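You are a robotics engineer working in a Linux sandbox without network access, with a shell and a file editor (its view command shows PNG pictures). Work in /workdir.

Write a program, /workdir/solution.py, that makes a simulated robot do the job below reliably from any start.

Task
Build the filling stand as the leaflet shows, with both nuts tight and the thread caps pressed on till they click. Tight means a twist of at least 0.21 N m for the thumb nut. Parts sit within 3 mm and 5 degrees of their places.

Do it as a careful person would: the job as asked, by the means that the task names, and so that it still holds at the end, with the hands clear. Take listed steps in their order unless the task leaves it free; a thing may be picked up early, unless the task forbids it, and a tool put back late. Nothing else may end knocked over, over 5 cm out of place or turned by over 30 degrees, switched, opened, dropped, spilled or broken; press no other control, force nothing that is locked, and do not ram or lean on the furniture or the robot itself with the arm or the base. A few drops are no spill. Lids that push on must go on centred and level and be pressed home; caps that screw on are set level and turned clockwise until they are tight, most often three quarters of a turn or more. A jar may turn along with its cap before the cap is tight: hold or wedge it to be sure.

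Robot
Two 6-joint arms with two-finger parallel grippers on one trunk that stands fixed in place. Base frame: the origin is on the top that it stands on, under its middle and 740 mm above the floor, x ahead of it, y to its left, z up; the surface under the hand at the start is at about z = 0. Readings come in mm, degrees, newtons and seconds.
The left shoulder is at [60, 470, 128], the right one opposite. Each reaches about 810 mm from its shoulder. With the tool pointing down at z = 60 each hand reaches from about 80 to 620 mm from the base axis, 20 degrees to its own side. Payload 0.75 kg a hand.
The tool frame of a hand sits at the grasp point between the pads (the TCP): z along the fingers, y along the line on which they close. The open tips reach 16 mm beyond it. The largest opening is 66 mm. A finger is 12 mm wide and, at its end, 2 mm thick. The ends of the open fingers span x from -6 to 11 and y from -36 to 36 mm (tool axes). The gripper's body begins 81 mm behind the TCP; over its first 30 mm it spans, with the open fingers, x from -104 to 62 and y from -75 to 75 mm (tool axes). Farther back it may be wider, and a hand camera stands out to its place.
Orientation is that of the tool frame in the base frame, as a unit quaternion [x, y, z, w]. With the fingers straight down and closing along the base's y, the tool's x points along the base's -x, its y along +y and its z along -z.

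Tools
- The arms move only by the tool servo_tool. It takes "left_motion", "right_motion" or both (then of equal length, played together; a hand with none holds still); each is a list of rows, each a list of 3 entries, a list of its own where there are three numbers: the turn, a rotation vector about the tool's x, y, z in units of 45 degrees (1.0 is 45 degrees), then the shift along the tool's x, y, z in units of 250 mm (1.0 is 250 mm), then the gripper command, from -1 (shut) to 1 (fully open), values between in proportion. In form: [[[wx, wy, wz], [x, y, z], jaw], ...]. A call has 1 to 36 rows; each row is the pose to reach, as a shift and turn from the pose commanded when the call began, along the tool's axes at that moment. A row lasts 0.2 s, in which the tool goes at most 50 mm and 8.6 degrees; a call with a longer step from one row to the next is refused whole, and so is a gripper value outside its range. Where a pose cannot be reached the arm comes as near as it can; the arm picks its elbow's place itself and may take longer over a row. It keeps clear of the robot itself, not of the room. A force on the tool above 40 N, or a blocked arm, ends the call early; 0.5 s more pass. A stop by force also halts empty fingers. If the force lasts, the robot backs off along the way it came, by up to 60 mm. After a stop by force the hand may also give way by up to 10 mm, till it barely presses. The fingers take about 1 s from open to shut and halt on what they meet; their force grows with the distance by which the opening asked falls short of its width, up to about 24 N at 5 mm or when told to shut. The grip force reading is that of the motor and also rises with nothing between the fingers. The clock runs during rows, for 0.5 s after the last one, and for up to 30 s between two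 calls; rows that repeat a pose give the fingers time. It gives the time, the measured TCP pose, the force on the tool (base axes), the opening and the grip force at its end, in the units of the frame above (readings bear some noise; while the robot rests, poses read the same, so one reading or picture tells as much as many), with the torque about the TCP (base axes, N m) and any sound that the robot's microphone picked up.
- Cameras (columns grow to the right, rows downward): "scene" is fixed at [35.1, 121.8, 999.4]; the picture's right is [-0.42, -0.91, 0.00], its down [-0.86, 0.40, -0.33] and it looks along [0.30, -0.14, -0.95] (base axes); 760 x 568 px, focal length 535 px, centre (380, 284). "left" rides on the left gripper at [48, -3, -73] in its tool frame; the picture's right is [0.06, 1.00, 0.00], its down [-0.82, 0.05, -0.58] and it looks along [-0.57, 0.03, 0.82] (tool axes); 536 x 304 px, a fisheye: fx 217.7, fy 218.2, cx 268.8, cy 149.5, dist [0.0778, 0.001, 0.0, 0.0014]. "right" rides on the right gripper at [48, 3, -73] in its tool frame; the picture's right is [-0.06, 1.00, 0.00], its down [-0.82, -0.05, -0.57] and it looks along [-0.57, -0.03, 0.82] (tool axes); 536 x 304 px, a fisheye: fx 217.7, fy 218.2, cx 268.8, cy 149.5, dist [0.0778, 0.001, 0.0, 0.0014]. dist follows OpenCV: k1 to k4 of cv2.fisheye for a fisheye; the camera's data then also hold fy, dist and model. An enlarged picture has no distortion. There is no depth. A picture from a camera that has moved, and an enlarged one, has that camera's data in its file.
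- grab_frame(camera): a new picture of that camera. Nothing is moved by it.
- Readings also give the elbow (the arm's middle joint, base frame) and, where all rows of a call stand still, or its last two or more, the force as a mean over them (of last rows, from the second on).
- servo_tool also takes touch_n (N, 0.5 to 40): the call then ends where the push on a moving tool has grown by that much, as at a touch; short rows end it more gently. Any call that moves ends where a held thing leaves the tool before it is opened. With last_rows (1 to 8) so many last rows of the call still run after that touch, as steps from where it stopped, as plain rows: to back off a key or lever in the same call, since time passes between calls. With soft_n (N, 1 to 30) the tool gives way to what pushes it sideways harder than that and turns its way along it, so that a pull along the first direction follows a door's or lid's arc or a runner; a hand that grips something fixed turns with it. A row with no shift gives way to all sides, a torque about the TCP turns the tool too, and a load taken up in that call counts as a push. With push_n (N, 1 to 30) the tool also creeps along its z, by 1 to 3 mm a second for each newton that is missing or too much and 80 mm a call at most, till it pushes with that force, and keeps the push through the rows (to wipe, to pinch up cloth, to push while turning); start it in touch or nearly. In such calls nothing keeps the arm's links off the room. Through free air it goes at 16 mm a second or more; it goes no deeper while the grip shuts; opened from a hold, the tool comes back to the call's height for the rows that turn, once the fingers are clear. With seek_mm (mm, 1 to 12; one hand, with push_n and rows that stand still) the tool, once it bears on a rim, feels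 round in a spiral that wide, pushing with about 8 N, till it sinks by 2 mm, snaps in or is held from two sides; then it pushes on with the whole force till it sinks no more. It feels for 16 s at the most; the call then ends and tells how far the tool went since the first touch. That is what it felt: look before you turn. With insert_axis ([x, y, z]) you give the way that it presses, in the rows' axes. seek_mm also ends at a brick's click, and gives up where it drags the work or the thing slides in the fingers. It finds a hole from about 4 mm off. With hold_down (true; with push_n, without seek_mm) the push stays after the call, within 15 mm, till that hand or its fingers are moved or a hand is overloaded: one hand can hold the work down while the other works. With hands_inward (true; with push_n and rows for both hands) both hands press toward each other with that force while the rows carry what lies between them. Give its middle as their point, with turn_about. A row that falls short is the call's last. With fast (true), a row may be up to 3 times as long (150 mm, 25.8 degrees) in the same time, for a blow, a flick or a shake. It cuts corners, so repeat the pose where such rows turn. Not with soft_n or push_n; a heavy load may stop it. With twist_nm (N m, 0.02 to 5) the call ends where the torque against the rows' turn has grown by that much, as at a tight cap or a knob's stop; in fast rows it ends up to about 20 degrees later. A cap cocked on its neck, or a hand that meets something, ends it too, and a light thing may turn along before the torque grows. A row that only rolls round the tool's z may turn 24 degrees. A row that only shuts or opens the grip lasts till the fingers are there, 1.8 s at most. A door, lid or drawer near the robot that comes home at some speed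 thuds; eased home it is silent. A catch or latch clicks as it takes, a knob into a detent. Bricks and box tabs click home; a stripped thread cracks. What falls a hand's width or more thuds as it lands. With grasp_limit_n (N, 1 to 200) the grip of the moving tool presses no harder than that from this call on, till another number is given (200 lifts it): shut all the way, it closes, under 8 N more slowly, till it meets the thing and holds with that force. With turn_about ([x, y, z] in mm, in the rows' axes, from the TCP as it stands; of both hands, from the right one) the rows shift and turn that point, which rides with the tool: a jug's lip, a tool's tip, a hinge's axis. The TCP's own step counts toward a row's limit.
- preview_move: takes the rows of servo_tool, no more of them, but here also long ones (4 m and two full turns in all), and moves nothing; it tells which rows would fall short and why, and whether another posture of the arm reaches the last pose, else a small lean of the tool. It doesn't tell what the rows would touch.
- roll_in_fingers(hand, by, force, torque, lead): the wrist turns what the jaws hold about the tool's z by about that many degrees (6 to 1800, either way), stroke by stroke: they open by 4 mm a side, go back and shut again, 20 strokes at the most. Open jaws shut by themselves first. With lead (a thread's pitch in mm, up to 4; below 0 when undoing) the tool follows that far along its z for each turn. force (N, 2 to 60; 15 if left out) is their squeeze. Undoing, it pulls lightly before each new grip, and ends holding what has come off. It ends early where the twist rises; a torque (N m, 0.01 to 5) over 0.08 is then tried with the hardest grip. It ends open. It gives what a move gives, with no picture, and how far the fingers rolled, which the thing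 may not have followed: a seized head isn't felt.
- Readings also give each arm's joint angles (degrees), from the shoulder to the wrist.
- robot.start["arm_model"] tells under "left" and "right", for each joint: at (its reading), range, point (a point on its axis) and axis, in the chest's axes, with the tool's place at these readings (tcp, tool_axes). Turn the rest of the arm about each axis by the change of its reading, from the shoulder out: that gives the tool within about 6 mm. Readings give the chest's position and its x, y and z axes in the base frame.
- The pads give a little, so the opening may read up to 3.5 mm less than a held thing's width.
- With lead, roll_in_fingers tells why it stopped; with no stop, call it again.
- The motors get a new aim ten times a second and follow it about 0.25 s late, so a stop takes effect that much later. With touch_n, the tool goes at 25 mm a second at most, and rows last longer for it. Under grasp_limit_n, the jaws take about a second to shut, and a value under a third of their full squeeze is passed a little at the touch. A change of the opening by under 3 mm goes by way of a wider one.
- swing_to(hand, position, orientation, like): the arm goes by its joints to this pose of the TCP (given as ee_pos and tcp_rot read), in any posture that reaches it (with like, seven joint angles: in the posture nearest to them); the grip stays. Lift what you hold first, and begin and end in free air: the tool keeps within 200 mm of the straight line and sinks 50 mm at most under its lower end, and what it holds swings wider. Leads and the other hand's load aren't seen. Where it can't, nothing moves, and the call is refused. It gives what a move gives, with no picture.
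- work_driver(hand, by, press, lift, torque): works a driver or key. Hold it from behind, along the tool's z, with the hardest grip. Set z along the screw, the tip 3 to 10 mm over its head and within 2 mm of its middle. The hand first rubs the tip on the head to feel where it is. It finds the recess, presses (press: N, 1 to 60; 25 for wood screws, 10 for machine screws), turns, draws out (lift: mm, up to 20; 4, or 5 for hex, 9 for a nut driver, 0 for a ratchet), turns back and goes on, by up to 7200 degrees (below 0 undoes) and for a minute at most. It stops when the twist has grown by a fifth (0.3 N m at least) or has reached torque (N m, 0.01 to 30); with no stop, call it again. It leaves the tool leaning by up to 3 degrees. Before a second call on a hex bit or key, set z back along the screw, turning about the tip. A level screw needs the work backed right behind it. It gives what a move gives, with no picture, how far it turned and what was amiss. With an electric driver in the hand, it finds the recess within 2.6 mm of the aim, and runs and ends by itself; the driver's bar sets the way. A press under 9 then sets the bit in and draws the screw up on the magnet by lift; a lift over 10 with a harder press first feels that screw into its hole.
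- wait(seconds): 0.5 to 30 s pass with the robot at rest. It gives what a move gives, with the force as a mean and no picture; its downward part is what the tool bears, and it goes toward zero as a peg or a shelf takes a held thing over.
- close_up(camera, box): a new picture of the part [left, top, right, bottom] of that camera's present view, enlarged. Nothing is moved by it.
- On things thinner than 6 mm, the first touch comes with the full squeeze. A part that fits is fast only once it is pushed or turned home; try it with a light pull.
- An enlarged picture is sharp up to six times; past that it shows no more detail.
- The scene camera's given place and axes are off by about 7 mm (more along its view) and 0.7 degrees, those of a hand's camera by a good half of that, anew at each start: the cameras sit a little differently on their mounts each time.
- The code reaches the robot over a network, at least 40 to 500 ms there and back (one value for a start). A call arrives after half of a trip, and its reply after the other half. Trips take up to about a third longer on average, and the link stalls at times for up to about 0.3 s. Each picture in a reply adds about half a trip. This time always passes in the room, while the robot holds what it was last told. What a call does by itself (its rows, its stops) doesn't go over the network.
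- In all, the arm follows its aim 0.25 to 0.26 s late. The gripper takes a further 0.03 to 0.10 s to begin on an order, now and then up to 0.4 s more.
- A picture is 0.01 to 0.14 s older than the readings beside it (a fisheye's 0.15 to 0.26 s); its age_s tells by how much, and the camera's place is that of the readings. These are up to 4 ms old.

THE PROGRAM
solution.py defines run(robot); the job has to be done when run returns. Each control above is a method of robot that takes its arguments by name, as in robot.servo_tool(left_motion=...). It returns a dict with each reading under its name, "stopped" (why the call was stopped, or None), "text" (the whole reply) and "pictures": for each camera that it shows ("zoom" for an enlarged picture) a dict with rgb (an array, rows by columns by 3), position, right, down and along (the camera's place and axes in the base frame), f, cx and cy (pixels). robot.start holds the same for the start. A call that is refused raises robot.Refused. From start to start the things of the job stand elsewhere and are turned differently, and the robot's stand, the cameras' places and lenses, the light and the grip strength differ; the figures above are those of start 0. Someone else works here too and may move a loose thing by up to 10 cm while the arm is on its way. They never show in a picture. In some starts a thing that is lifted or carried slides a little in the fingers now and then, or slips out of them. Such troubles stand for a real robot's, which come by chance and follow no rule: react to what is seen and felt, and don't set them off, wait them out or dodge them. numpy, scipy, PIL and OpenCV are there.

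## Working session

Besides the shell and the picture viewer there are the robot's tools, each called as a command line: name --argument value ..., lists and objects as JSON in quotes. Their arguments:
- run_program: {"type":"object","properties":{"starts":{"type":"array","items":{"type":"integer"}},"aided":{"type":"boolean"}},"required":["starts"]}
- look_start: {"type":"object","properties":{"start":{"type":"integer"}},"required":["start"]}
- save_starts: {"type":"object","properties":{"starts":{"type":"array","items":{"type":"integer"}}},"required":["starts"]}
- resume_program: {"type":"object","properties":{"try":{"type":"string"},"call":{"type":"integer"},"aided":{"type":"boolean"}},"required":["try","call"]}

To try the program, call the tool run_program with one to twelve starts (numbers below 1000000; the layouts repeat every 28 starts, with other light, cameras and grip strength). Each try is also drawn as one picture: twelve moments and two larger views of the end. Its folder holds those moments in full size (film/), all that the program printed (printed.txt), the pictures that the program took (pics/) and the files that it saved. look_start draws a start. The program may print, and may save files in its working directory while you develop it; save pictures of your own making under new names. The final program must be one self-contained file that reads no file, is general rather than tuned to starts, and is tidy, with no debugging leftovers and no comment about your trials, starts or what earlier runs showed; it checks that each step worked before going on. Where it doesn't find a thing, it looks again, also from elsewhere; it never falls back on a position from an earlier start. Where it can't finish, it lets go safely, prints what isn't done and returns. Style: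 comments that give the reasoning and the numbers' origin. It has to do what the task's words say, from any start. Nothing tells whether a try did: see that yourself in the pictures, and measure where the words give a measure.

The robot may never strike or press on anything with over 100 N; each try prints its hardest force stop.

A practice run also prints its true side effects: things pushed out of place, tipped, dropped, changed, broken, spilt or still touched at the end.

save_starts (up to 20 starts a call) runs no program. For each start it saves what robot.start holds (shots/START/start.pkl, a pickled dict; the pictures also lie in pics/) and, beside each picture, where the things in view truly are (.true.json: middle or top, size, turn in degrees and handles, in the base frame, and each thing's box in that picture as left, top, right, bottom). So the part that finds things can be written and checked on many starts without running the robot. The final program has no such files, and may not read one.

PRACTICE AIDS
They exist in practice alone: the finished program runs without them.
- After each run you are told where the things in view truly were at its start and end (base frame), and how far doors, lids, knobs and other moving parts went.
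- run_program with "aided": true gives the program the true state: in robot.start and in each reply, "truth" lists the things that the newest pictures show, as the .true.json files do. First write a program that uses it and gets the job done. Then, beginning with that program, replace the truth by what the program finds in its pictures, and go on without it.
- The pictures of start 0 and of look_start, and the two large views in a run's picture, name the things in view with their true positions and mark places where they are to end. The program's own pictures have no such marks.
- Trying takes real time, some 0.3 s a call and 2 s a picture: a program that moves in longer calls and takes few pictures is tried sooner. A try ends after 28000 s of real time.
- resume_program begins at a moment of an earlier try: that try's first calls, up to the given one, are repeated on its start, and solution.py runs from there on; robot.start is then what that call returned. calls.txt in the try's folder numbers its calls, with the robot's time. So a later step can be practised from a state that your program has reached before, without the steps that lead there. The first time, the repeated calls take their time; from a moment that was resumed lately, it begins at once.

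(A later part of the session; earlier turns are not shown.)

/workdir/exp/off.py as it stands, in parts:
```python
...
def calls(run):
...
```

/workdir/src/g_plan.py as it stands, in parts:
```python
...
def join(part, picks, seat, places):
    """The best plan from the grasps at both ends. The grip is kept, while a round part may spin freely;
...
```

```bash
cd /workdir; cat mont.py; for r in 75 58; do ls runs/024_start$r/pics/*.png | xargs -n1 basename | tr '\n' ' ' | grep -o "\(\S* \)\{8\}7[27][18]_scene.png \(\S* \)\{20\}"; done; sed -n '655,671p' runs/024_start75/calls.txt | tr '\n' ';'; echo; sed -n '700,717p' runs/024_start58/calls.txt | tr '\n' ';'; cat runs/024_start75/pics/729_zoom.json
```

```text
import sys, cv2, numpy as np
def mont(files, out, cols=2, scale=1.0, labels=None):
    ims=[]
    for i,f in enumerate(files):
        im=cv2.imread(f) if isinstance(f,str) else f.copy()
        if scale!=1: im=cv2.resize(im,None,fx=scale,fy=scale,interpolation=cv2.INTER_AREA if scale<1 else cv2.INTER_CUBIC)
        lab = labels[i] if labels else (f[-28:] if isinstance(f,str) else str(i))
        cv2.putText(im,lab,(3,12),0,0.4,(0,0,0),3); cv2.putText(im,lab,(3,12),0,0.4,(0,255,255),1)
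        ims.append(im)
    h=max(i.shape[0] for i in ims); w=max(i.shape[1] for i in ims)
    rows=(len(ims)+cols-1)//cols
    M=np.zeros((rows*h,cols*w,3),np.uint8)
    for k,i in enumerate(ims):
        M[k//cols*h:k//cols*h+i.shape[0],k%cols*w:k%cols*w+i.shape[1]]=i
    cv2.imwrite(out,M)
if __name__=="__main__":
    mont(sys.argv[4:],sys.argv[1],int(sys.argv[2]),float(sys.argv[3]))
600_zoom.png 609_zoom.png 638_zoom.png 639_zoom.png 677_zoom.png 678_zoom.png 716_zoom.png 719_zoom.png 728_scene.png 729_zoom.png 730_zoom.png 731_zoom.png 732_zoom.png 733_zoom.png 734_zoom.png 736_zoom.png 738_zoom.png 740_zoom.png 742_zoom.png 744_zoom.png 746_zoom.png 748_zoom.png 751_zoom.png 755_zoom.png 757_zoom.png 760_zoom.png 762_zoom.png 764_zoom.png 766_scene.png 
688_zoom.png 694_zoom.png 711_zoom.png 712_zoom.png 726_zoom.png 727_zoom.png 760_zoom.png 762_zoom.png 771_scene.png 772_zoom.png 773_zoom.png 774_zoom.png 775_zoom.png 776_zoom.png 777_zoom.png 779_zoom.png 781_zoom.png 783_zoom.png 785_zoom.png 787_zoom.png 789_zoom.png 791_zoom.png 794_zoom.png 798_zoom.png 800_zoom.png 803_zoom.png 805_zoom.png 807_zoom.png 809_scene.png 
655 1326.9 s swing_to;656 1328.7 s servo_tool;657 1331.8 s servo_tool;658 1332.3 s close_up;659 1338.1 s servo_tool;660 1344.0 s servo_tool;661 1344.4 s close_up;662 1349.8 s servo_tool;663 1351.4 s servo_tool;664 1352.8 s servo_tool;665 1354.2 s servo_tool;666 1355.9 s servo_tool;667 1357.7 s servo_tool;668 1361.3 s servo_tool;669 1367.0 s servo_tool;670 1367.4 s grab_frame;671 1368.1 s close_up;
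700 1082.6 s swing_to;701 1085.2 s servo_tool;702 1086.0 s swing_to;703 1087.0 s servo_tool;704 1089.8 s servo_tool;705 1089.9 s close_up;706 1096.6 s servo_tool;707 1096.7 s close_up;708 1099.5 s servo_tool;709 1100.5 s servo_tool;710 1101.6 s servo_tool;711 1102.8 s servo_tool;712 1103.8 s servo_tool;713 1107.2 s servo_tool;714 1115.1 s servo_tool;715 1116.1 s servo_tool;716 1116.2 s grab_frame;717 1116.3 s close_up;{"position": [-73.4, -239.6, 1062.0], "right": [0.33, -0.944, 0.0], "down": [-0.8359, -0.2922, -0.4646], "along": [0.4386, 0.1533, -0.8855], "f": 1869.9, "cx": -72.5, "cy": -222.7, "age_s": 0.121}
```

```bash
cd /workdir; rm -f tmp/m.png; P=runs/024_start75/pics; Q=runs/024_start58/pics; python3 mont.py tmp/m.png 3 0.8 $P/719_zoom.png $P/010_scene.png $P/728_scene.png $Q/762_zoom.png $Q/008_scene.png $Q/771_scene.png
```

```text
(no output)
```

View /workdir/tmp/m.png

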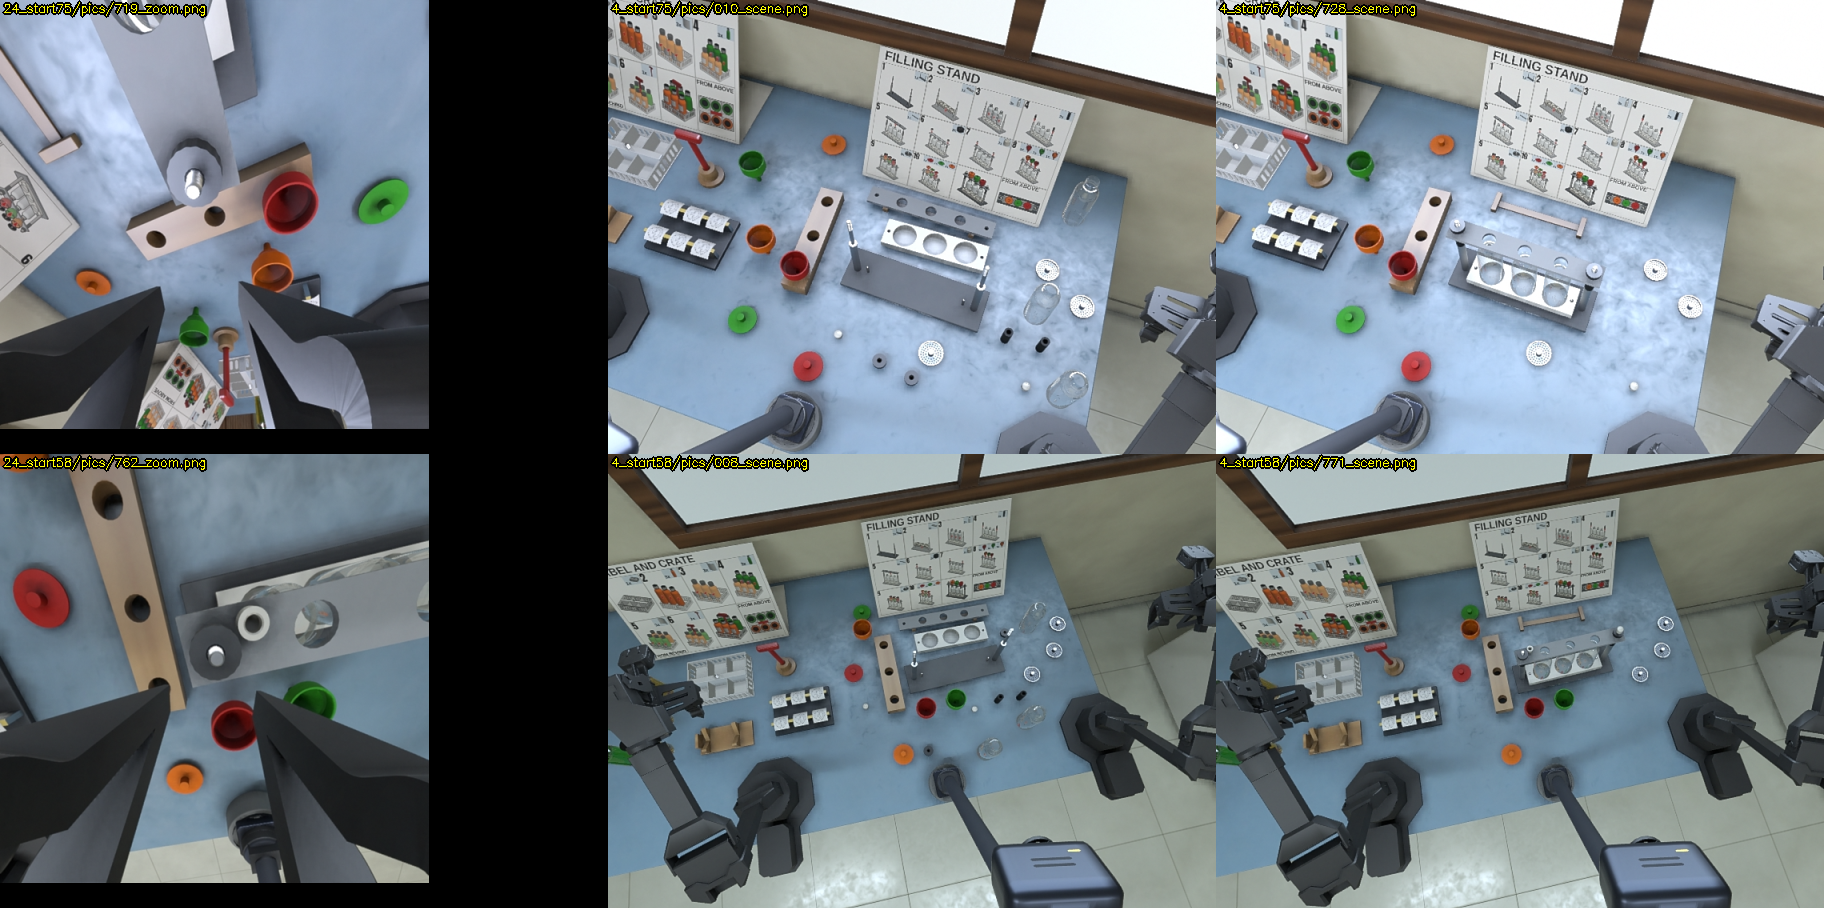

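```bash
cd /workdir; rm -f tmp/m.png; P=runs/024_start75/pics; Q=runs/024_start58/pics; python3 mont.py tmp/m.png 5 0.7 $P/600_zoom.png $P/609_zoom.png $P/638_zoom.png $P/677_zoom.png $P/716_zoom.png $Q/688_zoom.png $Q/694_zoom.png $Q/711_zoom.png $Q/726_zoom.png $Q/760_zoom.png; python3 - <<'EOF'
for run,a,b in (('024_start75',540,662),('024_start58',630,708)):
    L=[l.split() for l in open(f'/workdir/runs/{run}/calls.txt')]
    print(run,' '.join('%s:%s%.1f'%(L[i][0],{'servo_tool':'','swing_to':'w','close_up':'PIC'}.get(L[i][3],L[i][3]),float(L[i][1])-float(L[i-1][1]))+(' '.join(L[i][4:])) for i in range(a,b)))
EOF
```

```text
024_start75 541:1.8 542:2.9 543:4.3 544:6.8 545:PIC0.5 546:3.0 547:1.4 548:1.4 549:1.5 550:1.3 551:1.6 552:2.6 553:4.3 554:PIC0.5 555:2.8 556:1.4 557:1.5 558:1.4 559:1.6 560:1.3 561:1.5 562:1.4 563:1.4 564:1.4 565:1.4 566:1.4 567:1.4 568:1.4 569:1.4 570:1.6 571:1.5 572:1.3 573:1.5 574:1.3 575:1.5 576:1.4 577:1.4 578:1.4 579:1.3 580:1.4 581:3.2 582:PIC0.6 583:PIC0.9 584:2.6 585:1.4 586:1.5 587:1.4 588:1.4 589:1.4 590:1.3 591:1.4 592:1.6 593:1.4 594:1.4 595:1.5 596:1.3 597:1.4 598:1.4 599:1.4 600:1.5 601:1.3 602:1.4 603:1.4 604:1.4 605:1.5 606:1.4 607:1.4 608:1.4 609:1.4 610:1.4 611:1.4 612:1.3 613:1.6 614:1.4 615:1.4 616:1.4 617:1.5 618:1.4 619:3.3 620:PIC0.5 621:PIC1.0 622:2.8 623:1.3 624:1.4 625:1.5 626:1.6 627:1.4 628:1.4 629:1.4 630:1.4 631:1.4 632:1.4 633:1.4 634:1.4 635:1.4 636:1.3 637:1.6 638:1.5 639:1.4 640:1.4 641:1.4 642:1.4 643:1.5 644:1.3 645:1.4 646:1.4 647:1.4 648:1.4 649:1.5 650:5.6 651:w1.2 652:3.0 653:w1.2 654:3.1 655:w1.2 656:1.8 657:3.1 658:PIC0.5 659:5.8 660:5.9 661:PIC0.4 662:5.4
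024_start58 631:2.4 632:PIC0.1 633:3.9 634:4.5 635:PIC0.1 636:2.5 637:1.0 638:1.0 639:2.4 640:5.5 641:PIC0.1 642:2.1 643:1.0 644:1.0 645:1.0 646:1.0 647:1.0 648:1.0 649:1.1 650:1.0 651:1.0 652:1.0 653:1.0 654:0.9 655:1.0 656:1.0 657:1.8 658:PIC0.1 659:PIC0.3 660:2.2 661:1.0 662:1.0 663:1.0 664:1.0 665:1.0 666:1.2 667:1.1 668:1.0 669:1.0 670:1.0 671:1.8 672:PIC0.1 673:PIC0.3 674:2.7 675:1.0 676:1.0 677:1.1 678:1.0 679:1.0 680:1.0 681:1.1 682:1.0 683:1.0 684:1.0 685:0.9 686:1.0 687:1.0 688:1.0 689:1.0 690:1.0 691:1.0 692:1.0 693:1.0 694:1.0 695:1.0 696:1.0 697:9.2 698:w0.8 699:2.6 700:w0.8 701:2.6 702:w0.8 703:1.0 704:2.8 705:PIC0.1 706:6.7 707:PIC0.1 708:2.8
```

View /workdir/tmp/m.png

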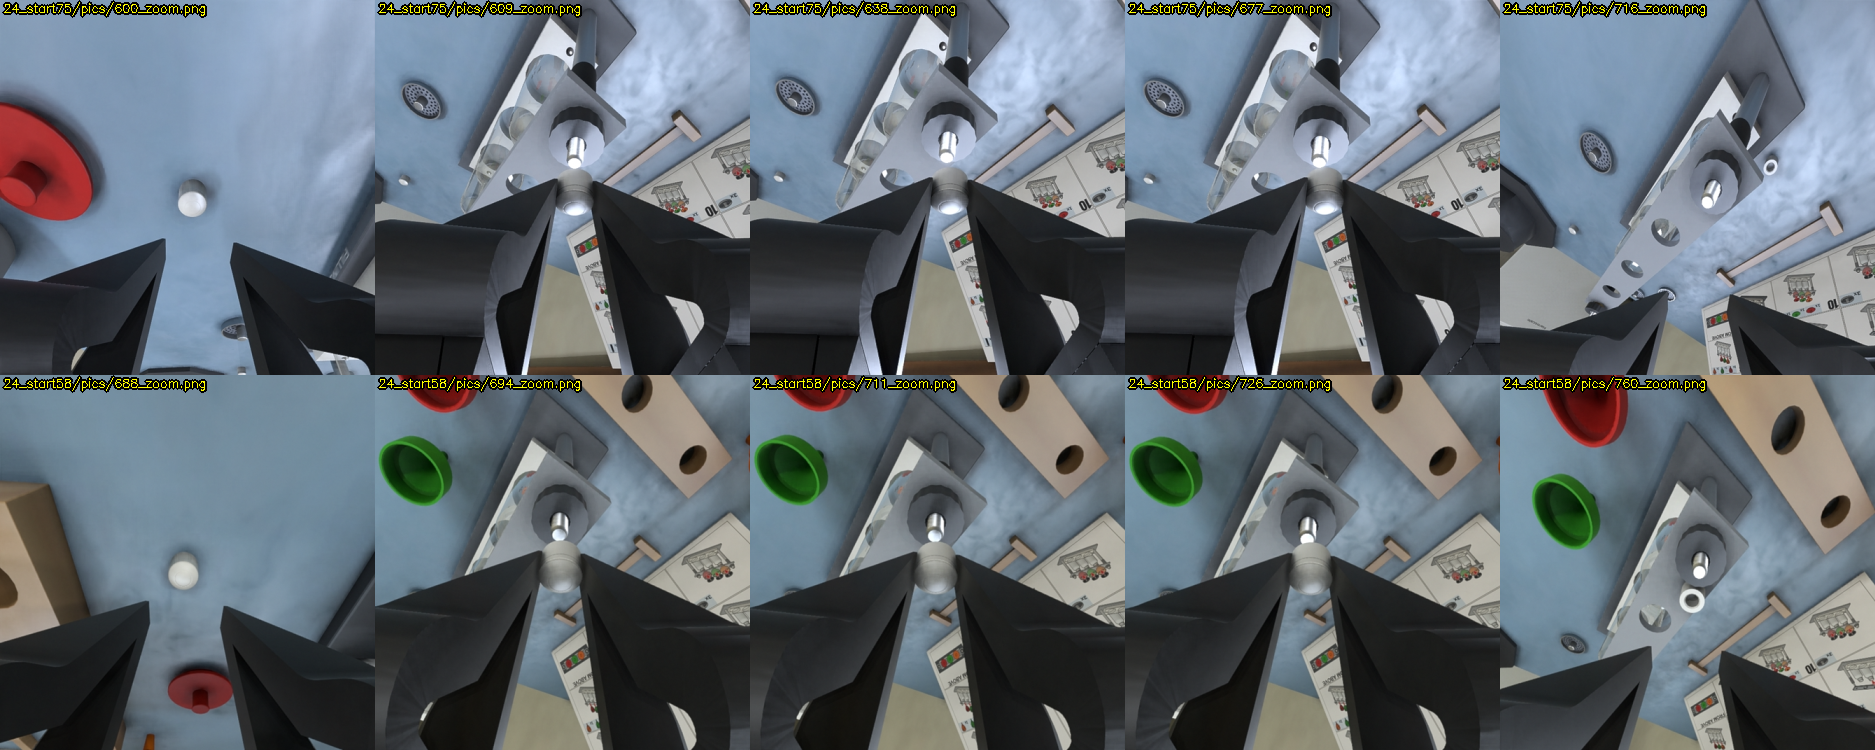

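```bash
cd /workdir; for r in runs/01[458]_* ; do echo "== $r"; sed -n '/PICK cap/,/PICK funnel/p' $r/trace.txt | grep -v "loose\|grip\|PICK funnel" | awk '/PICK/{p=0} /PICK/||p{print} /held/{if(!p)print; p=1}' | sed 's/  */ /g; s/fit cap //; s/moved//; s/seated True sure True//' | cut -c1-100; done | head -150
```

```text
== runs/014_start0
== runs/014_start1
== runs/014_start11
 642 PICK cap [ 191. -180. -1.] left cost 4.4 lean 30 to [294. 37. 212.]
 653 held hand c84 b88 t79 r96 s99 n90  [-0.8 -0.1 0.5 0.1 -0.4 -0. ] [ 1. 2.8 -0. 0. 0. -0.7]
 664 settle [1.6 0.7 6.6] -> [-0.2 0.7 4.3] 10
 671 sink 8.3 -> -0.3 rel [-0.4 0.6 5.7] 7
 688 sink 7.7 -> 3.1 rel [-0.6 -0.1 1.1] 17
 691 seated hand c98 b98 t86 r94 s100 n74 n93  [ 0.4 0.6 -0. 0.1 0.2 0. ]
 691 PLACED cap  fast False [0. 0. 0. 0. 0. 0.]
 691 TROUBLE no hand finds a way to bring a cap to its place
 691 TROUBLE no hand finds a way to bring a cap to its place
 725 SURVEY 22 missing [] cpu 12 [ 54. 137. 31.] []
 725 TROUBLE no hand finds a way to bring a cap to its place
 759 SURVEY 22 missing [] cpu 11 [ 54. 137. 31.] []
 759 TROUBLE no hand finds a way to bring a cap to its place
== runs/014_start2
 748 PICK cap [265. 188. 0.] left cost 3.2 lean 10 to [368. 49. 212.]
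 757 held hand c87 b88 t80 r91 s100 n92  [-0.7 -0.7 0.3 -0.1 0.3 0. ] [ 1. 4.8 0. 0. 0. -1.8]
 766 settle [-1. -0. 4.5] -> [-0.3 -0. 2.5] 8
 768 sink 6.5 -> -2.0 rel [-0.9 -0.6 4. ] 2
 774 !! None snap w 14.4
 774 sink 6.0 -> 1.7 rel [-0.3 -0.7 -0.3] 6
 777 seated hand c98 b83 t87 r92 n92 n22  [ 0.4 -0. -0.1 -0. 0.2 0. ]
 777 PLACED cap  fast True [0. 0. 0. 0. 0. 0.]
 777 PICK cap [ 194. -129. 0.] right cost 2.6 lean 10 to [ 461. -190. 211.]
 785 held hand c79 b77 t85 r68 n31  [-0.9 0.5 -0.1 0.1 0.2 -0. ]
 789 settle [-1.5 0.2 6. ] -> [-0.5 -0.6 4.7] 3
 790 sink 8.7 -> -0.8 rel [1.1 0.7 5.2] 1
 794 !! None snap w 14.6
 794 sink 7.2 -> 1.5 rel [ 0.3 0.2 -0.5] 4
 797 seated hand c96 b62 t90 r71 n26  [-0.4 -0.1 -0.2 -0.1 -0.3 0. ]
 797 PLACED cap  fast True [0. 0. 0. 0. 0. 0.]
== runs/014_start3
 676 PICK cap [ 222. -227. -1.] right cost 6.7 lean 10 to [ 475. -176. 212.]
 685 held hand c72 b75 t85 r95 n10  [-0.4 0.1 0.6 0.1 0.8 -0. ] [ 0.2 -1.6 -0. 0. -0. -0.2]
 693 settle [0. 1.5 6. ] -> [-1. -0.8 5.6] 7
 702 sink 9.6 -> 0.1 rel [-0.9 0.4 6.1] 9
 708 !! None snap w 14.7
 708 sink 8.1 -> 1.9 rel [-1.6 -0.2 -0.1] 6
 711 seated hand c91 b86 t67 r88 n16  [-0.7 1. 0. -0.3 -0.2 0. ]
 711 PLACED cap  fast True [0. 0. 0. 0. 0. 0.]
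 711 PICK cap [ 170. -366. -1.] right cost 4.2 lean 20 to [315. 24. 211.]
 767 PICK cap [ 170. -366. -0.] right cost 3.8 lean 20 to [316. 26. 211.]
 782 PICK cap [ 169. -366. 0.] right cost 3.6 lean 20 to [316. 26. 211.]
 841 PICK cap [ 170. -366. -0.] right cost 3.7 lean 20 to [316. 26. 211.]
 900 PICK cap [ 170. -366. 0.] right cost 3.7 lean 20 to [316. 26. 211.]
 958 PICK cap [ 170. -366. 0.] right cost 3.7 lean 20 to [316. 26. 211.]
== runs/014_start4
== runs/014_start6
 736 PICK cap [125. -76. 1.] right cost 2.6 lean 10 to [273. 4. 211.]
 744 held hand c84 b79 t22 r87 n89  [ 0.3 0.3 0.3 -0. -0. -0. ]
 748 settle [0.2 0.2 5.3] -> [-0.2 -0.6 3.2] 3
 751 sink 7.2 -> -1.9 rel [0.1 0.2 4.1] 3
 757 !! None snap w 15.0
 757 sink 6.1 -> 2.6 rel [-0.3 0.8 0.6] 6
 760 seated hand c96 b84 t35 r88 n82  [-0.5 -0.3 0.1 0. -0.3 0. ]
 760 PLACED cap  fast True [0. 0. 0. 0. 0. 0.]
 760 PICK cap [ 381. -360. -1.] right cost 3.3 lean 10 to [ 217. -245. 212.]
 767 held hand c89 b69 r87 n91  [-0.1 0.2 0.1 0.1 2.4 -0. ]
 771 settle [0.7 0.3 5. ] -> [-1.5 -1.7 5.7] 3
 776 sink 9.7 -> -0.5 rel [-1. 0.2 5.5] 5
 780 !! None snap w 15.1
 780 sink 7.5 -> 2.0 rel [-0.5 0.4 0. ] 4
 783 seated hand c92 b76 r94 n87  [ 0.3 -0. 0.1 -0.1 0.3 0. ]
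 783 PLACED cap  fast True [0. 0. 0. 0. 0. 0.]
== runs/014_start7
 850 PICK cap [120. 77. 0.] left cost 2.5 lean 10 to [278. 10. 212.]
 867 held hand c75 b93 t83 r90 s81 n87  [-0.2 -0.2 -0.3 -0.3 0.1 -0. ]
 884 settle [ 2.6 -0.8 7.4] -> [1.3 1.9 9.7] 16
 891 sink 13.7 -> -2.9 rel [-5.1 9.3 3.1] 7
 893 sink 5.1 -> -1.7 rel [-9.7 14.8 -3.7] 2
 894 !! None thud w 30.0
 896 seated hand c7 b96 t69 r98 s99 n87  [0. 0. 0. 0. 0. 0.]
 897 seated scene c6 b100 t89 r83 s100 n92  [0. 0. 0. 0. 0. 0.]
 897 PLACED cap seated True sure False fast False [0. 0. 0. 0. 0. 0.]
 934 SURVEY 22 missing [] cpu 14 [ 53. 136. 32.] []
 934 TROUBLE no hand finds a way to bring a cap to its place
 934 TROUBLE no hand finds a way to bring a cap to its place
 968 SURVEY 22 missing [] cpu 9 [ 53. 136. 32.] []
 968 TROUBLE no hand finds a way to bring a cap to its place
1002 SURVEY 22 missing [] cpu 11 [ 53. 136. 32.] []
1002 TROUBLE no hand finds a way to bring a cap to its place
== runs/015_start0
 531 PICK cap [135. 79. 0.] left cost 2.4 lean 10 to [297. 15. 212.]
 540 held hand c86 b93 t95 r79 s85 n96  [-0.9 -0.2 0.1 -0. 0.1 -0. ]
 557 settle [-0.2 0.8 1.9] -> [-0.2 2. 4.6] 16
 562 sink 8.6 -> 3.2 rel [2.7 0.7 9.2] 5
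 564 held hand c87 b91 t94 r74 s78 n93  [-0.2 -0.1 0.2 0.1 0.3 0. ]
 565 held scene b95 r75 s100 n68  [ 0. -0. -0. 0. 0. 0.] [-1. 2.2 0. -0. -0. 0.9]
 579 settle [0. 1.6 3. ] -> [-0.6 1.7 5.1] 13
 585 sink 9.1 -> 3.3 rel [3. 0.3 9.3] 6
 587 held hand c85 b91 t92 r76 s85 n92  [-0.1 0. 0. 0.2 0.1 0. ] [ 0.5 -2.2 -0. 0. 0. -0.9]
 588 held scene b95 r92 s100 n60  [-0. -0. 0. 0. -0. 0.]
 605 settle [-0.4 0.5 -1.6] -> [-0.5 1. 4.8] 16
 609 sink 8.8 -> -1.4 rel [0.9 0.6 4.6] 4
 626 sink 6.6 -> 2.7 rel [0.9 0.6 0.7] 17
 629 seated hand c97 b93 t94 r75 s99 n95  [-0.3 -0.1 -0.2 -0.1 0.3 0. ]
 629 PLACED cap seated False sure True fast False [-0.3 -0.1 -0.2 -0.1 0.3 0. ]
 629 PICK cap [297. 16. 212.] right cost 1.6 lean 20 to [297. 16. 212.]
 640 held hand c81 b70 t98 r91 n92  [-0.1 0.1 0.5 -0. 0. -0. ]
 643 settle [-0.3 1.3 4.5] -> [ 0. -1.1 5.5] 2
 649 sink 9.5 -> -3.2 rel [-0.8 0.5 2.8] 6
 661 !! None snap w 15.0
 661 sink 4.8 -> 2.4 rel [-0.7 0.5 0.4] 12
 664 seated hand c97 b81 t89 r69 n87  [-0.5 0. 0.1 -0. -0.3 0. ]
 664 PLACED cap  fast True [0. 0. 0. 0. 0. 0.]
 664 PICK cap [ 205. -151. -0.] right cost 2.8 lean 10 to [ 310. -240. 211.]
 671 held hand c88 b99 t73 r80 n92  [-0.5 0.2 -0.1 0.1 1.7 0. ]
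 676 settle [0.1 0.6 6.7] -> [-1.6 -1. 5.1] 4
 683 sink 9.1 -> -1.2 rel [-0.9 0.4 4.8] 7
 689 !! None snap w 14.9
 689 sink 6.8 -> 2.3 rel [-0.3 0.3 0.3] 6
 692 seated hand c100 b99 t78 r95 n87  [-0.4 -0.3 -0.1 0.3 0.3 0. ]
 692 PLACED cap  fast True [0. 0. 0. 0. 0. 0.]
== runs/015_start1
 548 PICK cap [ 164. -213. 0.] right cost 2.7 lean 10 to [328. -39. 211.]
 555 held hand c80 b86 t99 r74 n93  [-0.4 -0.1 0.6 -0.1 0.7 -0. ]
 558 settle [-0.9 1.2 5.9] -> [-0.8 -1. 6.2] 2
 562 sink 10.2 -> -1.6 rel [-0.9 0.1 4.4] 4
 569 !! None snap w 14.9
 569 sink 6.4 -> 2.3 rel [-0.6 0.3 0.3] 7
 572 seated hand c95 b99 t88 r89 n90  [-0.3 -0. 0. -0.1 -0.1 0. ]
 572 PLACED cap  fast True [0. 0. 0. 0. 0. 0.]
 572 PICK cap [ 223. -232. -0.] right cost 2.7 lean 10 to [ 312. -294. 211.]
 580 held hand c91 b96 t76 r86 n86  [ 0.7 -0.2 0.3 0. 1.5 -0. ]
 583 settle [-0.1 0.2 5.7] -> [-1.4 -0.6 5.9] 2
 588 sink 9.9 -> -0.7 rel [-0.7 0.3 5.3] 5
 593 !! None snap w 14.9
 593 sink 7.3 -> 2.7 rel [-0.1 0.3 0.7] 5
 596 seated hand c92 b97 t84 r84 n85  [-0.2 -0.3 0.1 -0. 0.1 0. ]
 596 PLACED cap  fast True [0. 0. 0. 0. 0. 0.]
== runs/015_start15
 654 PICK cap [ 402. -258. -0.] right cost 3.4 lean 20 to [302. 30. 212.]
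 662 held hand c85 b62 t100 r89 n90  [ 0.2 -0. 0.2 -0. -0.1 -0. ]
 667 settle [-0.9 -0.1 6.8] -> [-0.6 -0.8 5.1] 4
 674 sink 9.1 -> 1.7 rel [-2.2 0.1 7.7] 7
 676 held hand c90 b62 t97 r90 n91  [-0.5 0. 0.3 -0.1 2.1 0. ]
 677 held scene r71  [ 0. -0. -0. 0. 0. 0.]
 681 settle [ 0.7 -0.2 6.7] -> [-0.7 -1.2 6.6] 3
 686 sink 10.6 -> -1.0 rel [-0.5 -0.4 5. ] 5
 698 !! None snap w 14.8
 698 sink 7.0 -> 3.1 rel [-0.4 0.1 1.1] 12
 701 seated hand c94 b68 t97 r73 n85  [-0.3 -0. -0.1 -0.2 -0.3 0. ]
 701 PLACED cap  fast True [0. 0. 0. 0. 0. 0.]
 701 PICK cap [ 201. -258. -0.] right cost 2.9 lean 10 to [ 277. -225. 211.]
 709 held hand c93 b85 t71 r74 n72  [-1.2 -0.2 -0. 0.1 2.1 -0. ]
 713 settle [-0.1 0.2 6.8] -> [-1.3 -1.2 5.3] 3
 717 sink 9.3 -> -0.2 rel [-1.4 -0.6 5.8] 4
 725 !! None snap w 14.6
```

```bash
cd /workdir; for r in runs/01[578]_* ; do awk -v r=$r '/PICK/{p=0} /PICK (cap|nut).* left/{p=1; print "== " r} p' $r/trace.txt | grep -v "loose\|grip\|roll\|wrench\|seated hand\|seated scene\|held scene" | awk '/TIGHTEN/{q=1} /==/{q=0} !q' | sed 's/  */ /g; s/fit cap //; s/moved//; s/seated True sure True//' | cut -c1-90; done | head -110; sed -n 60,186p src/b_arm.py
```

```text
== runs/015_start0
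 531 PICK cap [135. 79. 0.] left cost 2.4 lean 10 to [297. 15. 212.]
 536 settle [-0.8 2.8 -2. ] -> [-0.6 0.7 -1.9] 1
 540 held hand c86 b93 t95 r79 s85 n96  [-0.9 -0.2 0.1 -0. 0.1 -0. ]
 557 settle [-0.2 0.8 1.9] -> [-0.2 2. 4.6] 16
 562 sink 8.6 -> 3.2 rel [2.7 0.7 9.2] 5
 564 held hand c87 b91 t94 r74 s78 n93  [-0.2 -0.1 0.2 0.1 0.3 0. ]
 579 settle [0. 1.6 3. ] -> [-0.6 1.7 5.1] 13
 585 sink 9.1 -> 3.3 rel [3. 0.3 9.3] 6
 587 held hand c85 b91 t92 r76 s85 n92  [-0.1 0. 0. 0.2 0.1 0. ] [ 0.5 -2.2 -0. 0. 0. -0.9
 605 settle [-0.4 0.5 -1.6] -> [-0.5 1. 4.8] 16
 609 sink 8.8 -> -1.4 rel [0.9 0.6 4.6] 4
 626 sink 6.6 -> 2.7 rel [0.9 0.6 0.7] 17
 629 PLACED cap seated False sure True fast False [-0.3 -0.1 -0.2 -0.1 0.3 0. ]
== runs/015_start1
 224 PICK nut [326. 186. 1.] left cost 2.7 lean 30 to [328. -39. 199.]
 228 settle [0.2 0.3 1.5] -> [0.2 0.3 1.5] 0
 232 fit nut held hand n91 b90 t73 r92 s99  [-1. -0.1 -0.5 -0.2 0.5 -0. ]
 239 settle [ 0.1 -1. 5.1] -> [-0.1 0.4 5.2] 6
 247 sink 12.2 -> -0.2 rel [-1.4 0.3 14.8] 8
 250 PLACED nut  fast False [ 0.1 0.1 0.1 -0.1 0.3 0. ]
== runs/015_start2
 239 PICK nut [100. 31. 1.] left cost 0.8 lean 10 to [324. 29. 200.]
 243 settle [-0.1 0.7 0.9] -> [-0.1 0.7 0.9] 0
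 247 fit nut held hand n89 b88 t97 r86  [-0.5 -0.6 -0.1 -0.2 0.4 0. ]
 249 settle [ 0.2 -0.3 4.1] -> [-0.3 1.2 5.3] 1
 259 sink 12.3 -> 6.0 rel [-1. -0.1 21. ] 10
 261 fit nut held hand n94 b93 t91 r94  [ 0.1 -0.2 -0.1 -0.6 0.2 -0. ]
 263 settle [-0.1 0.7 2.2] -> [-0.1 0.7 2.2] 0
 270 sink 9.2 -> -1.4 rel [ 0.2 -0.7 13.6] 7
 273 PLACED nut  fast False [ 0.1 0. -0.1 -0.1 0.3 0. ]
== runs/015_start2
 673 PICK cap [265. 188. -0.] left cost 2.7 lean 10 to [324. 29. 212.]
 678 settle [0.2 1.9 0.6] -> [0.2 0.8 0.6] 1
 682 held hand c79 b93 t94 r87 n88  [-0.6 -0.5 0.4 0. 0.2 0. ]
 683 settle [-0.6 0.5 3.7] -> [-0.6 0.5 3.7] 0
 691 sink 7.7 -> 4.8 rel [ 3.5 0.9 10.8] 8
 693 held hand c84 b88 t88 r89 s77 n87  [-0.2 -0. 0.1 0.2 0.1 0. ]
 699 settle [ 0.1 -0.5 3.2] -> [ 0. -0. 2.6] 4
 706 sink 6.6 -> 2.4 rel [0.6 0.7 8.4] 7
 708 held hand c83 b88 t91 r95 s88 n92  [-0. -0. 0. 0.1 0.1 0. ]
 726 settle [ 1.5 -0.5 2.8] -> [0.3 1.4 5.7] 16
 737 sink 9.7 -> 2.8 rel [0.7 1.8 8.8] 11
 738 !! stopped in row 2 (left hand): it sank and bears again, or is held from two sides; 
 739 sink 1.7 -> 1.7 rel [-1.4 -1.4 -0.3] 0
 742 PLACED cap  fast True [0. 0. 0. 0. 0. 0.]
== runs/015_start3
 712 PICK cap [319. 21. 212.] left cost 1.6 lean 20 to [318. 20. 212.]
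 717 settle [-1. -0.4 1.1] -> [-0.4 -0.3 1.5] 1
 721 held hand c87 b91 t86 r79 s95 n91  [ 0.2 -0.1 0.5 -0. 0.4 -0. ]
 723 settle [-0.3 0.1 3.6] -> [-0.4 0.3 3.3] 1
 725 sink 7.3 -> -1.4 rel [-1.1 -0.9 4.6] 2
 733 !! None snap w 15.0
 733 sink 6.6 -> 2.4 rel [-1. -0.5 0.4] 8
 736 PLACED cap  fast True [0. 0. 0. 0. 0. 0.]
== runs/015_start4
 299 PICK nut [432. 226. 0.] left cost 0.7 lean 10 to [320. 22. 200.]
 305 settle [ 1.9 -0.1 4.1] -> [ 0.5 -0. 0.1] 2
 309 fit nut held hand n89 b84 t86 r91 s75  [-1.1 0.2 -0.1 -0.3 0.5 -0. ]
 313 settle [ 0.9 -0.6 6.4] -> [-0.6 0.1 2.6] 3
 322 sink 9.6 -> 5.1 rel [-1.1 1.3 20.1] 9
 324 fit nut held hand n81 b83 t91 r79 s75  [-0.5 -0.1 0. -0.9 1.8 0. ]
 336 settle [0.9 0.1 5.4] -> [-0.2 1.4 5.7] 10
 344 sink 12.7 -> 6.7 rel [-0.9 0.3 21.7] 8
 346 fit nut held hand n91 b80 t88 r88 s100  [-0.4 -0.1 0.2 -0.1 1.3 0. ] [-0.2 5. 0. -0. 
 350 settle [0.6 0.8 6.4] -> [-0.8 0.7 5.3] 2
 357 sink 12.3 -> 7.1 rel [-1.7 -1.2 22.1] 7
 358 !! stopped in row 2 (left hand): it sank and bears again, or is held from two sides; 
 362 PLACED nut  fast False [-0.9 0.5 -0.1 -0.2 0.1 0. ]
== runs/015_start4
 627 PICK cap [219. -80. 0.] left cost 3.1 lean 10 to [319. 21. 212.]
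 632 settle [ 0.2 1.5 -0.9] -> [-0.5 0.4 -2. ] 1
 636 held hand c16 b86 t92 r87 s86 n91  [0. 0. 0. 0. 0. 0.]
 637 TROUBLE the cap doesn't show in the fingers
 640 held hand c85 b87 t90 r88 s95 n95  [-2.1 -0. 0.1 -0.1 0.5 0. ]
 645 settle [ 0.1 -0.3 5.3] -> [-0.7 1.2 6.4] 4
 653 sink 10.4 -> -0.5 rel [-0.4 0.9 5.5] 8
 661 !! None snap w 15.0
 661 sink 7.5 -> 2.0 rel [0.3 1. 0. ] 8
 664 PLACED cap  fast True [0. 0. 0. 0. 0. 0.]
== runs/015_start8
 239 PICK nut [ 229. -145. 0.] left cost 1.7 lean 20 to [320. 17. 200.]
 241 !! stopped in row 32 (left hand): the force on the tool passed its limit at 40 N (the
 242 TROUBLE the left arm was stopped: stopped in row 32 (left hand): the force on the too
== runs/015_start8
 663 PICK cap [200. -85. 0.] left cost 2.9 lean 20 to [319. 18. 212.]
 668 settle [-0.4 2.6 -1.1] -> [-0.9 -0.6 -0.1] 1
 672 held hand c82 b86 t89 r70 s67 n92  [-0.3 -0.3 0.2 -0.2 0.3 -0. ]
 675 settle [-0.1 -0.8 0.9] -> [-0.5 0.6 2.7] 2
 679 sink 6.7 -> -1.0 rel [ 0.6 -0.8 5. ] 4
 686 !! None snap w 14.8
 686 sink 7.0 -> 2.4 rel [-0.1 -0.5 0.4] 7
 689 PLACED cap  fast True [0. 0. 0. 0. 0. 0.]
== runs/017_start35
 594 PICK cap [119. 75. 0.] left cost 3.0 lean 20 to [310. -8. 212.]
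 600 settle [ 2.5 -0.3 2.4] -> [ 0.3 -0.3 0.6] 2
 604 held hand c86  [ 0.3 -0.2 0.3 -0. -0. 0. ] stand80 
 610 settle [ 3.5 -0.4 6.3] -> [-0.3 0.9 3.9] 5
 617 sink 7.9 -> 3.5 rel [-4.7 1.3 9.5] 7
 619 held hand c82  [-0.1 -0. 0.1 -0. 0.6 0. ] stand82 
 622 settle [2.7 0.3 7.2] -> [-0.2 1. 6.2] 1
 632 sink 10.2 -> 2.7 rel [-2.8 1.1 8.7] 10
 634 held hand c86  [-0.4 -0.1 0.3 -0. 1.3 0. ] stand82 [0.1 1. 0.1]
 648 settle [ 2.8 -1.3 7. ] -> [-0.5 2.2 9. ] 12
 657 sink 13.0 -> 2.1 rel [-3.1 0.8 8.1] 9
 658 !! stopped in row 10 (left hand): it sank and bears again, or is held from two sides;
 659 press 4 {'seek_mm': 4} [-3.1 0.8 8.1] -> [-1.9 0.3 1.2]
 661 press 10 {} [-1.9 0.3 1.2] -> [-2.1 0.3 0.6]
 663 press 20 {} [-2.1 0.3 0.6] -> [-2.7 0.3 0.8]
 666 PLACED cap seated False sure True fast False [ 0.1 0.2 0.2 -0.2 0.4 0. ]
        cosine = (out ** 2 + up ** 2 - upper ** 2 - FOREARM ** 2) / (2 * upper * FOREARM)
        fold = np.arccos(np.where(abs(cosine) < 1, cosine, np.nan))
        rise = np.arctan2(out, up) - np.arctan2(FOREARM * np.sin(fold), upper + FOREARM * cosine)
        swivel = np.arctan2(d[..., 1], d[..., 0])
        M = turn(1, -rise - fold) @ turn(2, -swivel) @ T[..., :3, :3]
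        return np.stack([swivel, rise - crank, fold + crank, np.arctan2(M[..., 1, 2], M[..., 0, 2]),
                         np.arccos(np.clip(M[..., 2, 2], -1, 1)), np.arctan2(M[..., 2, 1], -M[..., 2, 0])], -1)

    def read(self, reply):
        """Takes in a reply. Angles come rounded to 0.1 degree, nearly a millimetre at the
        tool, so they are blended with the TCP's pose, which comes to 0.1 mm."""
        get = lambda name: np.array(reply[f"{self.side}_{name}"], float)
        q = np.delete(get("joint angles"), 2) * DEG
        q[[0, 3, 5]] *= -self.out
        T, J = self.tool(q), self.jacobian(q)
        spin = Rotation.from_quat(get("tcp_rot")) * Rotation.from_matrix(T[:3, :3].T)
        miss = np.r_[get("ee_pos") - T[:3, 3], spin.as_rotvec()]
        weighted = J / np.repeat([0.08, 0.08 * DEG], 3) ** 2
        self.q = q + np.linalg.solve(weighted @ J.T + np.eye(6) / (0.05 * DEG) ** 2, weighted @ miss)
        self.width = float(get("gripper_width"))
        self.twist = -get("wrist_torque") @ T[:3, 2]        # N m, against a clockwise turn
        self.heard = reply.get("heard")

    def resting_aim(self, q):
        """The aim under which the joints stay at q with no urge to either side."""
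        return q + self.trail[:, 2] * self.lever(q)

    def friction(self, q):
        return self.trail[:, 0] + self.trail[:, 1] * abs(self.lever(q))

    def regain_aim(self):
        """Rows count from the last aim, which no reading tells and which a stop or a push
        changes. A swing to where the tool already is makes it known again."""
        self.aim = self.resting_aim(self.q)
        T, like = self.tool(self.aim), self.aim / DEG
        like[[0, 3, 5]] *= -self.out
        with contextlib.suppress(self.robot.Refused):
            self.read(self.robot.swing_to(hand=self.side, position=T[:3, 3].tolist(), like=np.insert(like, 2, 0).tolist(),
                                          orientation=Rotation.from_matrix(T[:3, :3]).as_quat().tolist()))

    def send(self, aims, **options):
        """Plays a list of joint aims, one a row; returns why it was stopped, or None."""
        if not np.isfinite(aims).all():
            return "out of reach"
        for first in range(0, len(aims), 36):
            part = np.array(aims[first:first + 36])
            steps = to_twist(inv(self.tool(self.aim)) @ self.tool(part))
            jaw = float(np.clip(2 * self.opening / WIDEST - 1, -1, 1))
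            rows = [[(s[3:] / (45 * DEG)).tolist(), (s[:3] / 250).tolist(), jaw] for s in steps]
            try:
                reply = self.robot.servo_tool(**{self.side + "_motion": rows}, **options)
            except self.robot.Refused as refusal:
                self.regain_aim()
                return f"refused: {refusal}"
            self.aim = part[-1]
            self.read(reply)
            stopped = reply["stopped"] or ("it fell short" if "out of reach" in reply["text"] else None)
            if stopped or "push_n" in options:
                self.regain_aim()
                self.heard = reply.get("heard") or self.heard
                return stopped
        return None

    def follow(self, path, step=36.0):
        """Moves through joint waypoints at so many mm a row (a degree counts as 6 mm, which
        keeps a row under its 8.6 degrees). Each joint's aim leads by what the joint will trail."""
        path = np.vstack([self.q, path])
        fine = np.vstack([np.linspace(a, b, 12, endpoint=False) for a, b in zip(path, path[1:])] + [path[-1]])
        T = self.tool(fine)
        moves = to_twist(inv(T[:-1]) @ T[1:])
        lengths = np.maximum(norm(moves[:, :3], axis=1), 6 / DEG * np.maximum(
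            norm(moves[:, 3:], axis=1), abs(np.diff(fine, axis=0)).max(1)))
        way = np.r_[0, np.cumsum(lengths + 1e-9)]
        pace = np.ones(int(np.ceil(way[-1] / step)) + 2)
        pace[[0, -1]] = 0.35                     # easing in and out spares the grip a jerk
        marks = np.cumsum(pace) / pace.sum() * way[-1]
        q = np.stack([np.interp(marks, way, joint) for joint in fine.T], -1)
        heading = np.clip(np.gradient(np.vstack([self.q, q]), axis=0)[1:] * len(q) / (0.3 * DEG), -1, 1)
        aims = self.resting_aim(q) + self.friction(q) * heading
        rows = []
        for a, b in zip([self.aim, *aims], aims):        # where a lead changes sides, a row may get too long
            shift, spin = norm(to_twist(inv(self.tool(a)) @ self.tool(b)).reshape(2, 3), axis=1)
            rows += list(np.linspace(a, b, 2 + int(max(shift / 47, spin / (8.2 * DEG))))[1:])
        stopped = self.send([*rows, aims[-1], self.resting_aim(q[-1])])
        if not stopped:
            self.learn(aims[-1], heading[-1], abs(path[-1] - path[-2]) > 1.5 * DEG)
        return stopped

    def roll(self, to, step, leaning=0.0, **options):
        """Turns the last joint alone, while the shoulder leans down with a share of its friction.
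        Two more rows let it come to rest, as a picture is older than the readings beside it."""
        first = np.r_[self.resting_aim(self.q)[:3], self.aim[3:5], self.q[5]]
        first[1] += leaning * self.friction(self.q)[1]
        rows = np.linspace(first, np.r_[first[:5], to], 2 + int(abs(to - first[5]) / step))
        return self.send([*rows, rows[-1], rows[-1]], **options)

    def aim_big_joints_at_rest(self):
        """A big joint that a move has left at the verge of slipping would be shaken loose by the next pulse."""
        self.hold = np.r_[self.resting_aim(self.q)[:3], self.aim[3:]]

    def nudge(self, change, free=True):
        """Small joint steps, by a pulse. What it takes to break loose differs with the joint,
        the way and the load, so in free air that is corrected by how far the joint went."""
        if free:
            self.aim_big_joints_at_rest()
        before, way = self.q, np.sign(change) * (abs(change) > 0.03 * DEG)
        index, friction = (np.arange(6), np.int_(way > 0)), self.friction(before)
        pulse = self.resting_aim(before) + way * self.breakaway[index] * friction + change / PULSE_GAIN
        stopped = self.send(np.where(way, [pulse, self.resting_aim(before + change)], self.hold))
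        if free:
            short = way * (before + change - self.q) / friction + 0.2 * abs(way) * (way * (self.q - before) < 0.04 * DEG)
            self.breakaway[index] = np.clip(self.breakaway[index] + 0.6 * short, 0.6 * BREAKAWAY, 1.6 * BREAKAWAY)
        return stopped

    def grip(self, opening, **options):
        self.opening = opening
        return self.send([self.aim], **options)

    def learn(self, aim, heading, moved):
        """Recursive least squares on how far each joint that moved has stayed behind."""
        for j, (way, lever) in enumerate(zip(heading, self.lever(self.q))):
            terms, P = np.array([way, way * abs(lever), lever]), self.trail_doubt[j]
            surprise = aim[j] - self.q[j] - terms @ self.trail[j]
            if moved[j] and abs(surprise) < 1.0 * DEG:
                gain = P @ terms / (terms @ P @ terms + (0.25 * DEG) ** 2)
                self.trail[j] += gain * surprise
                P -= np.outer(gain, terms @ P)
```

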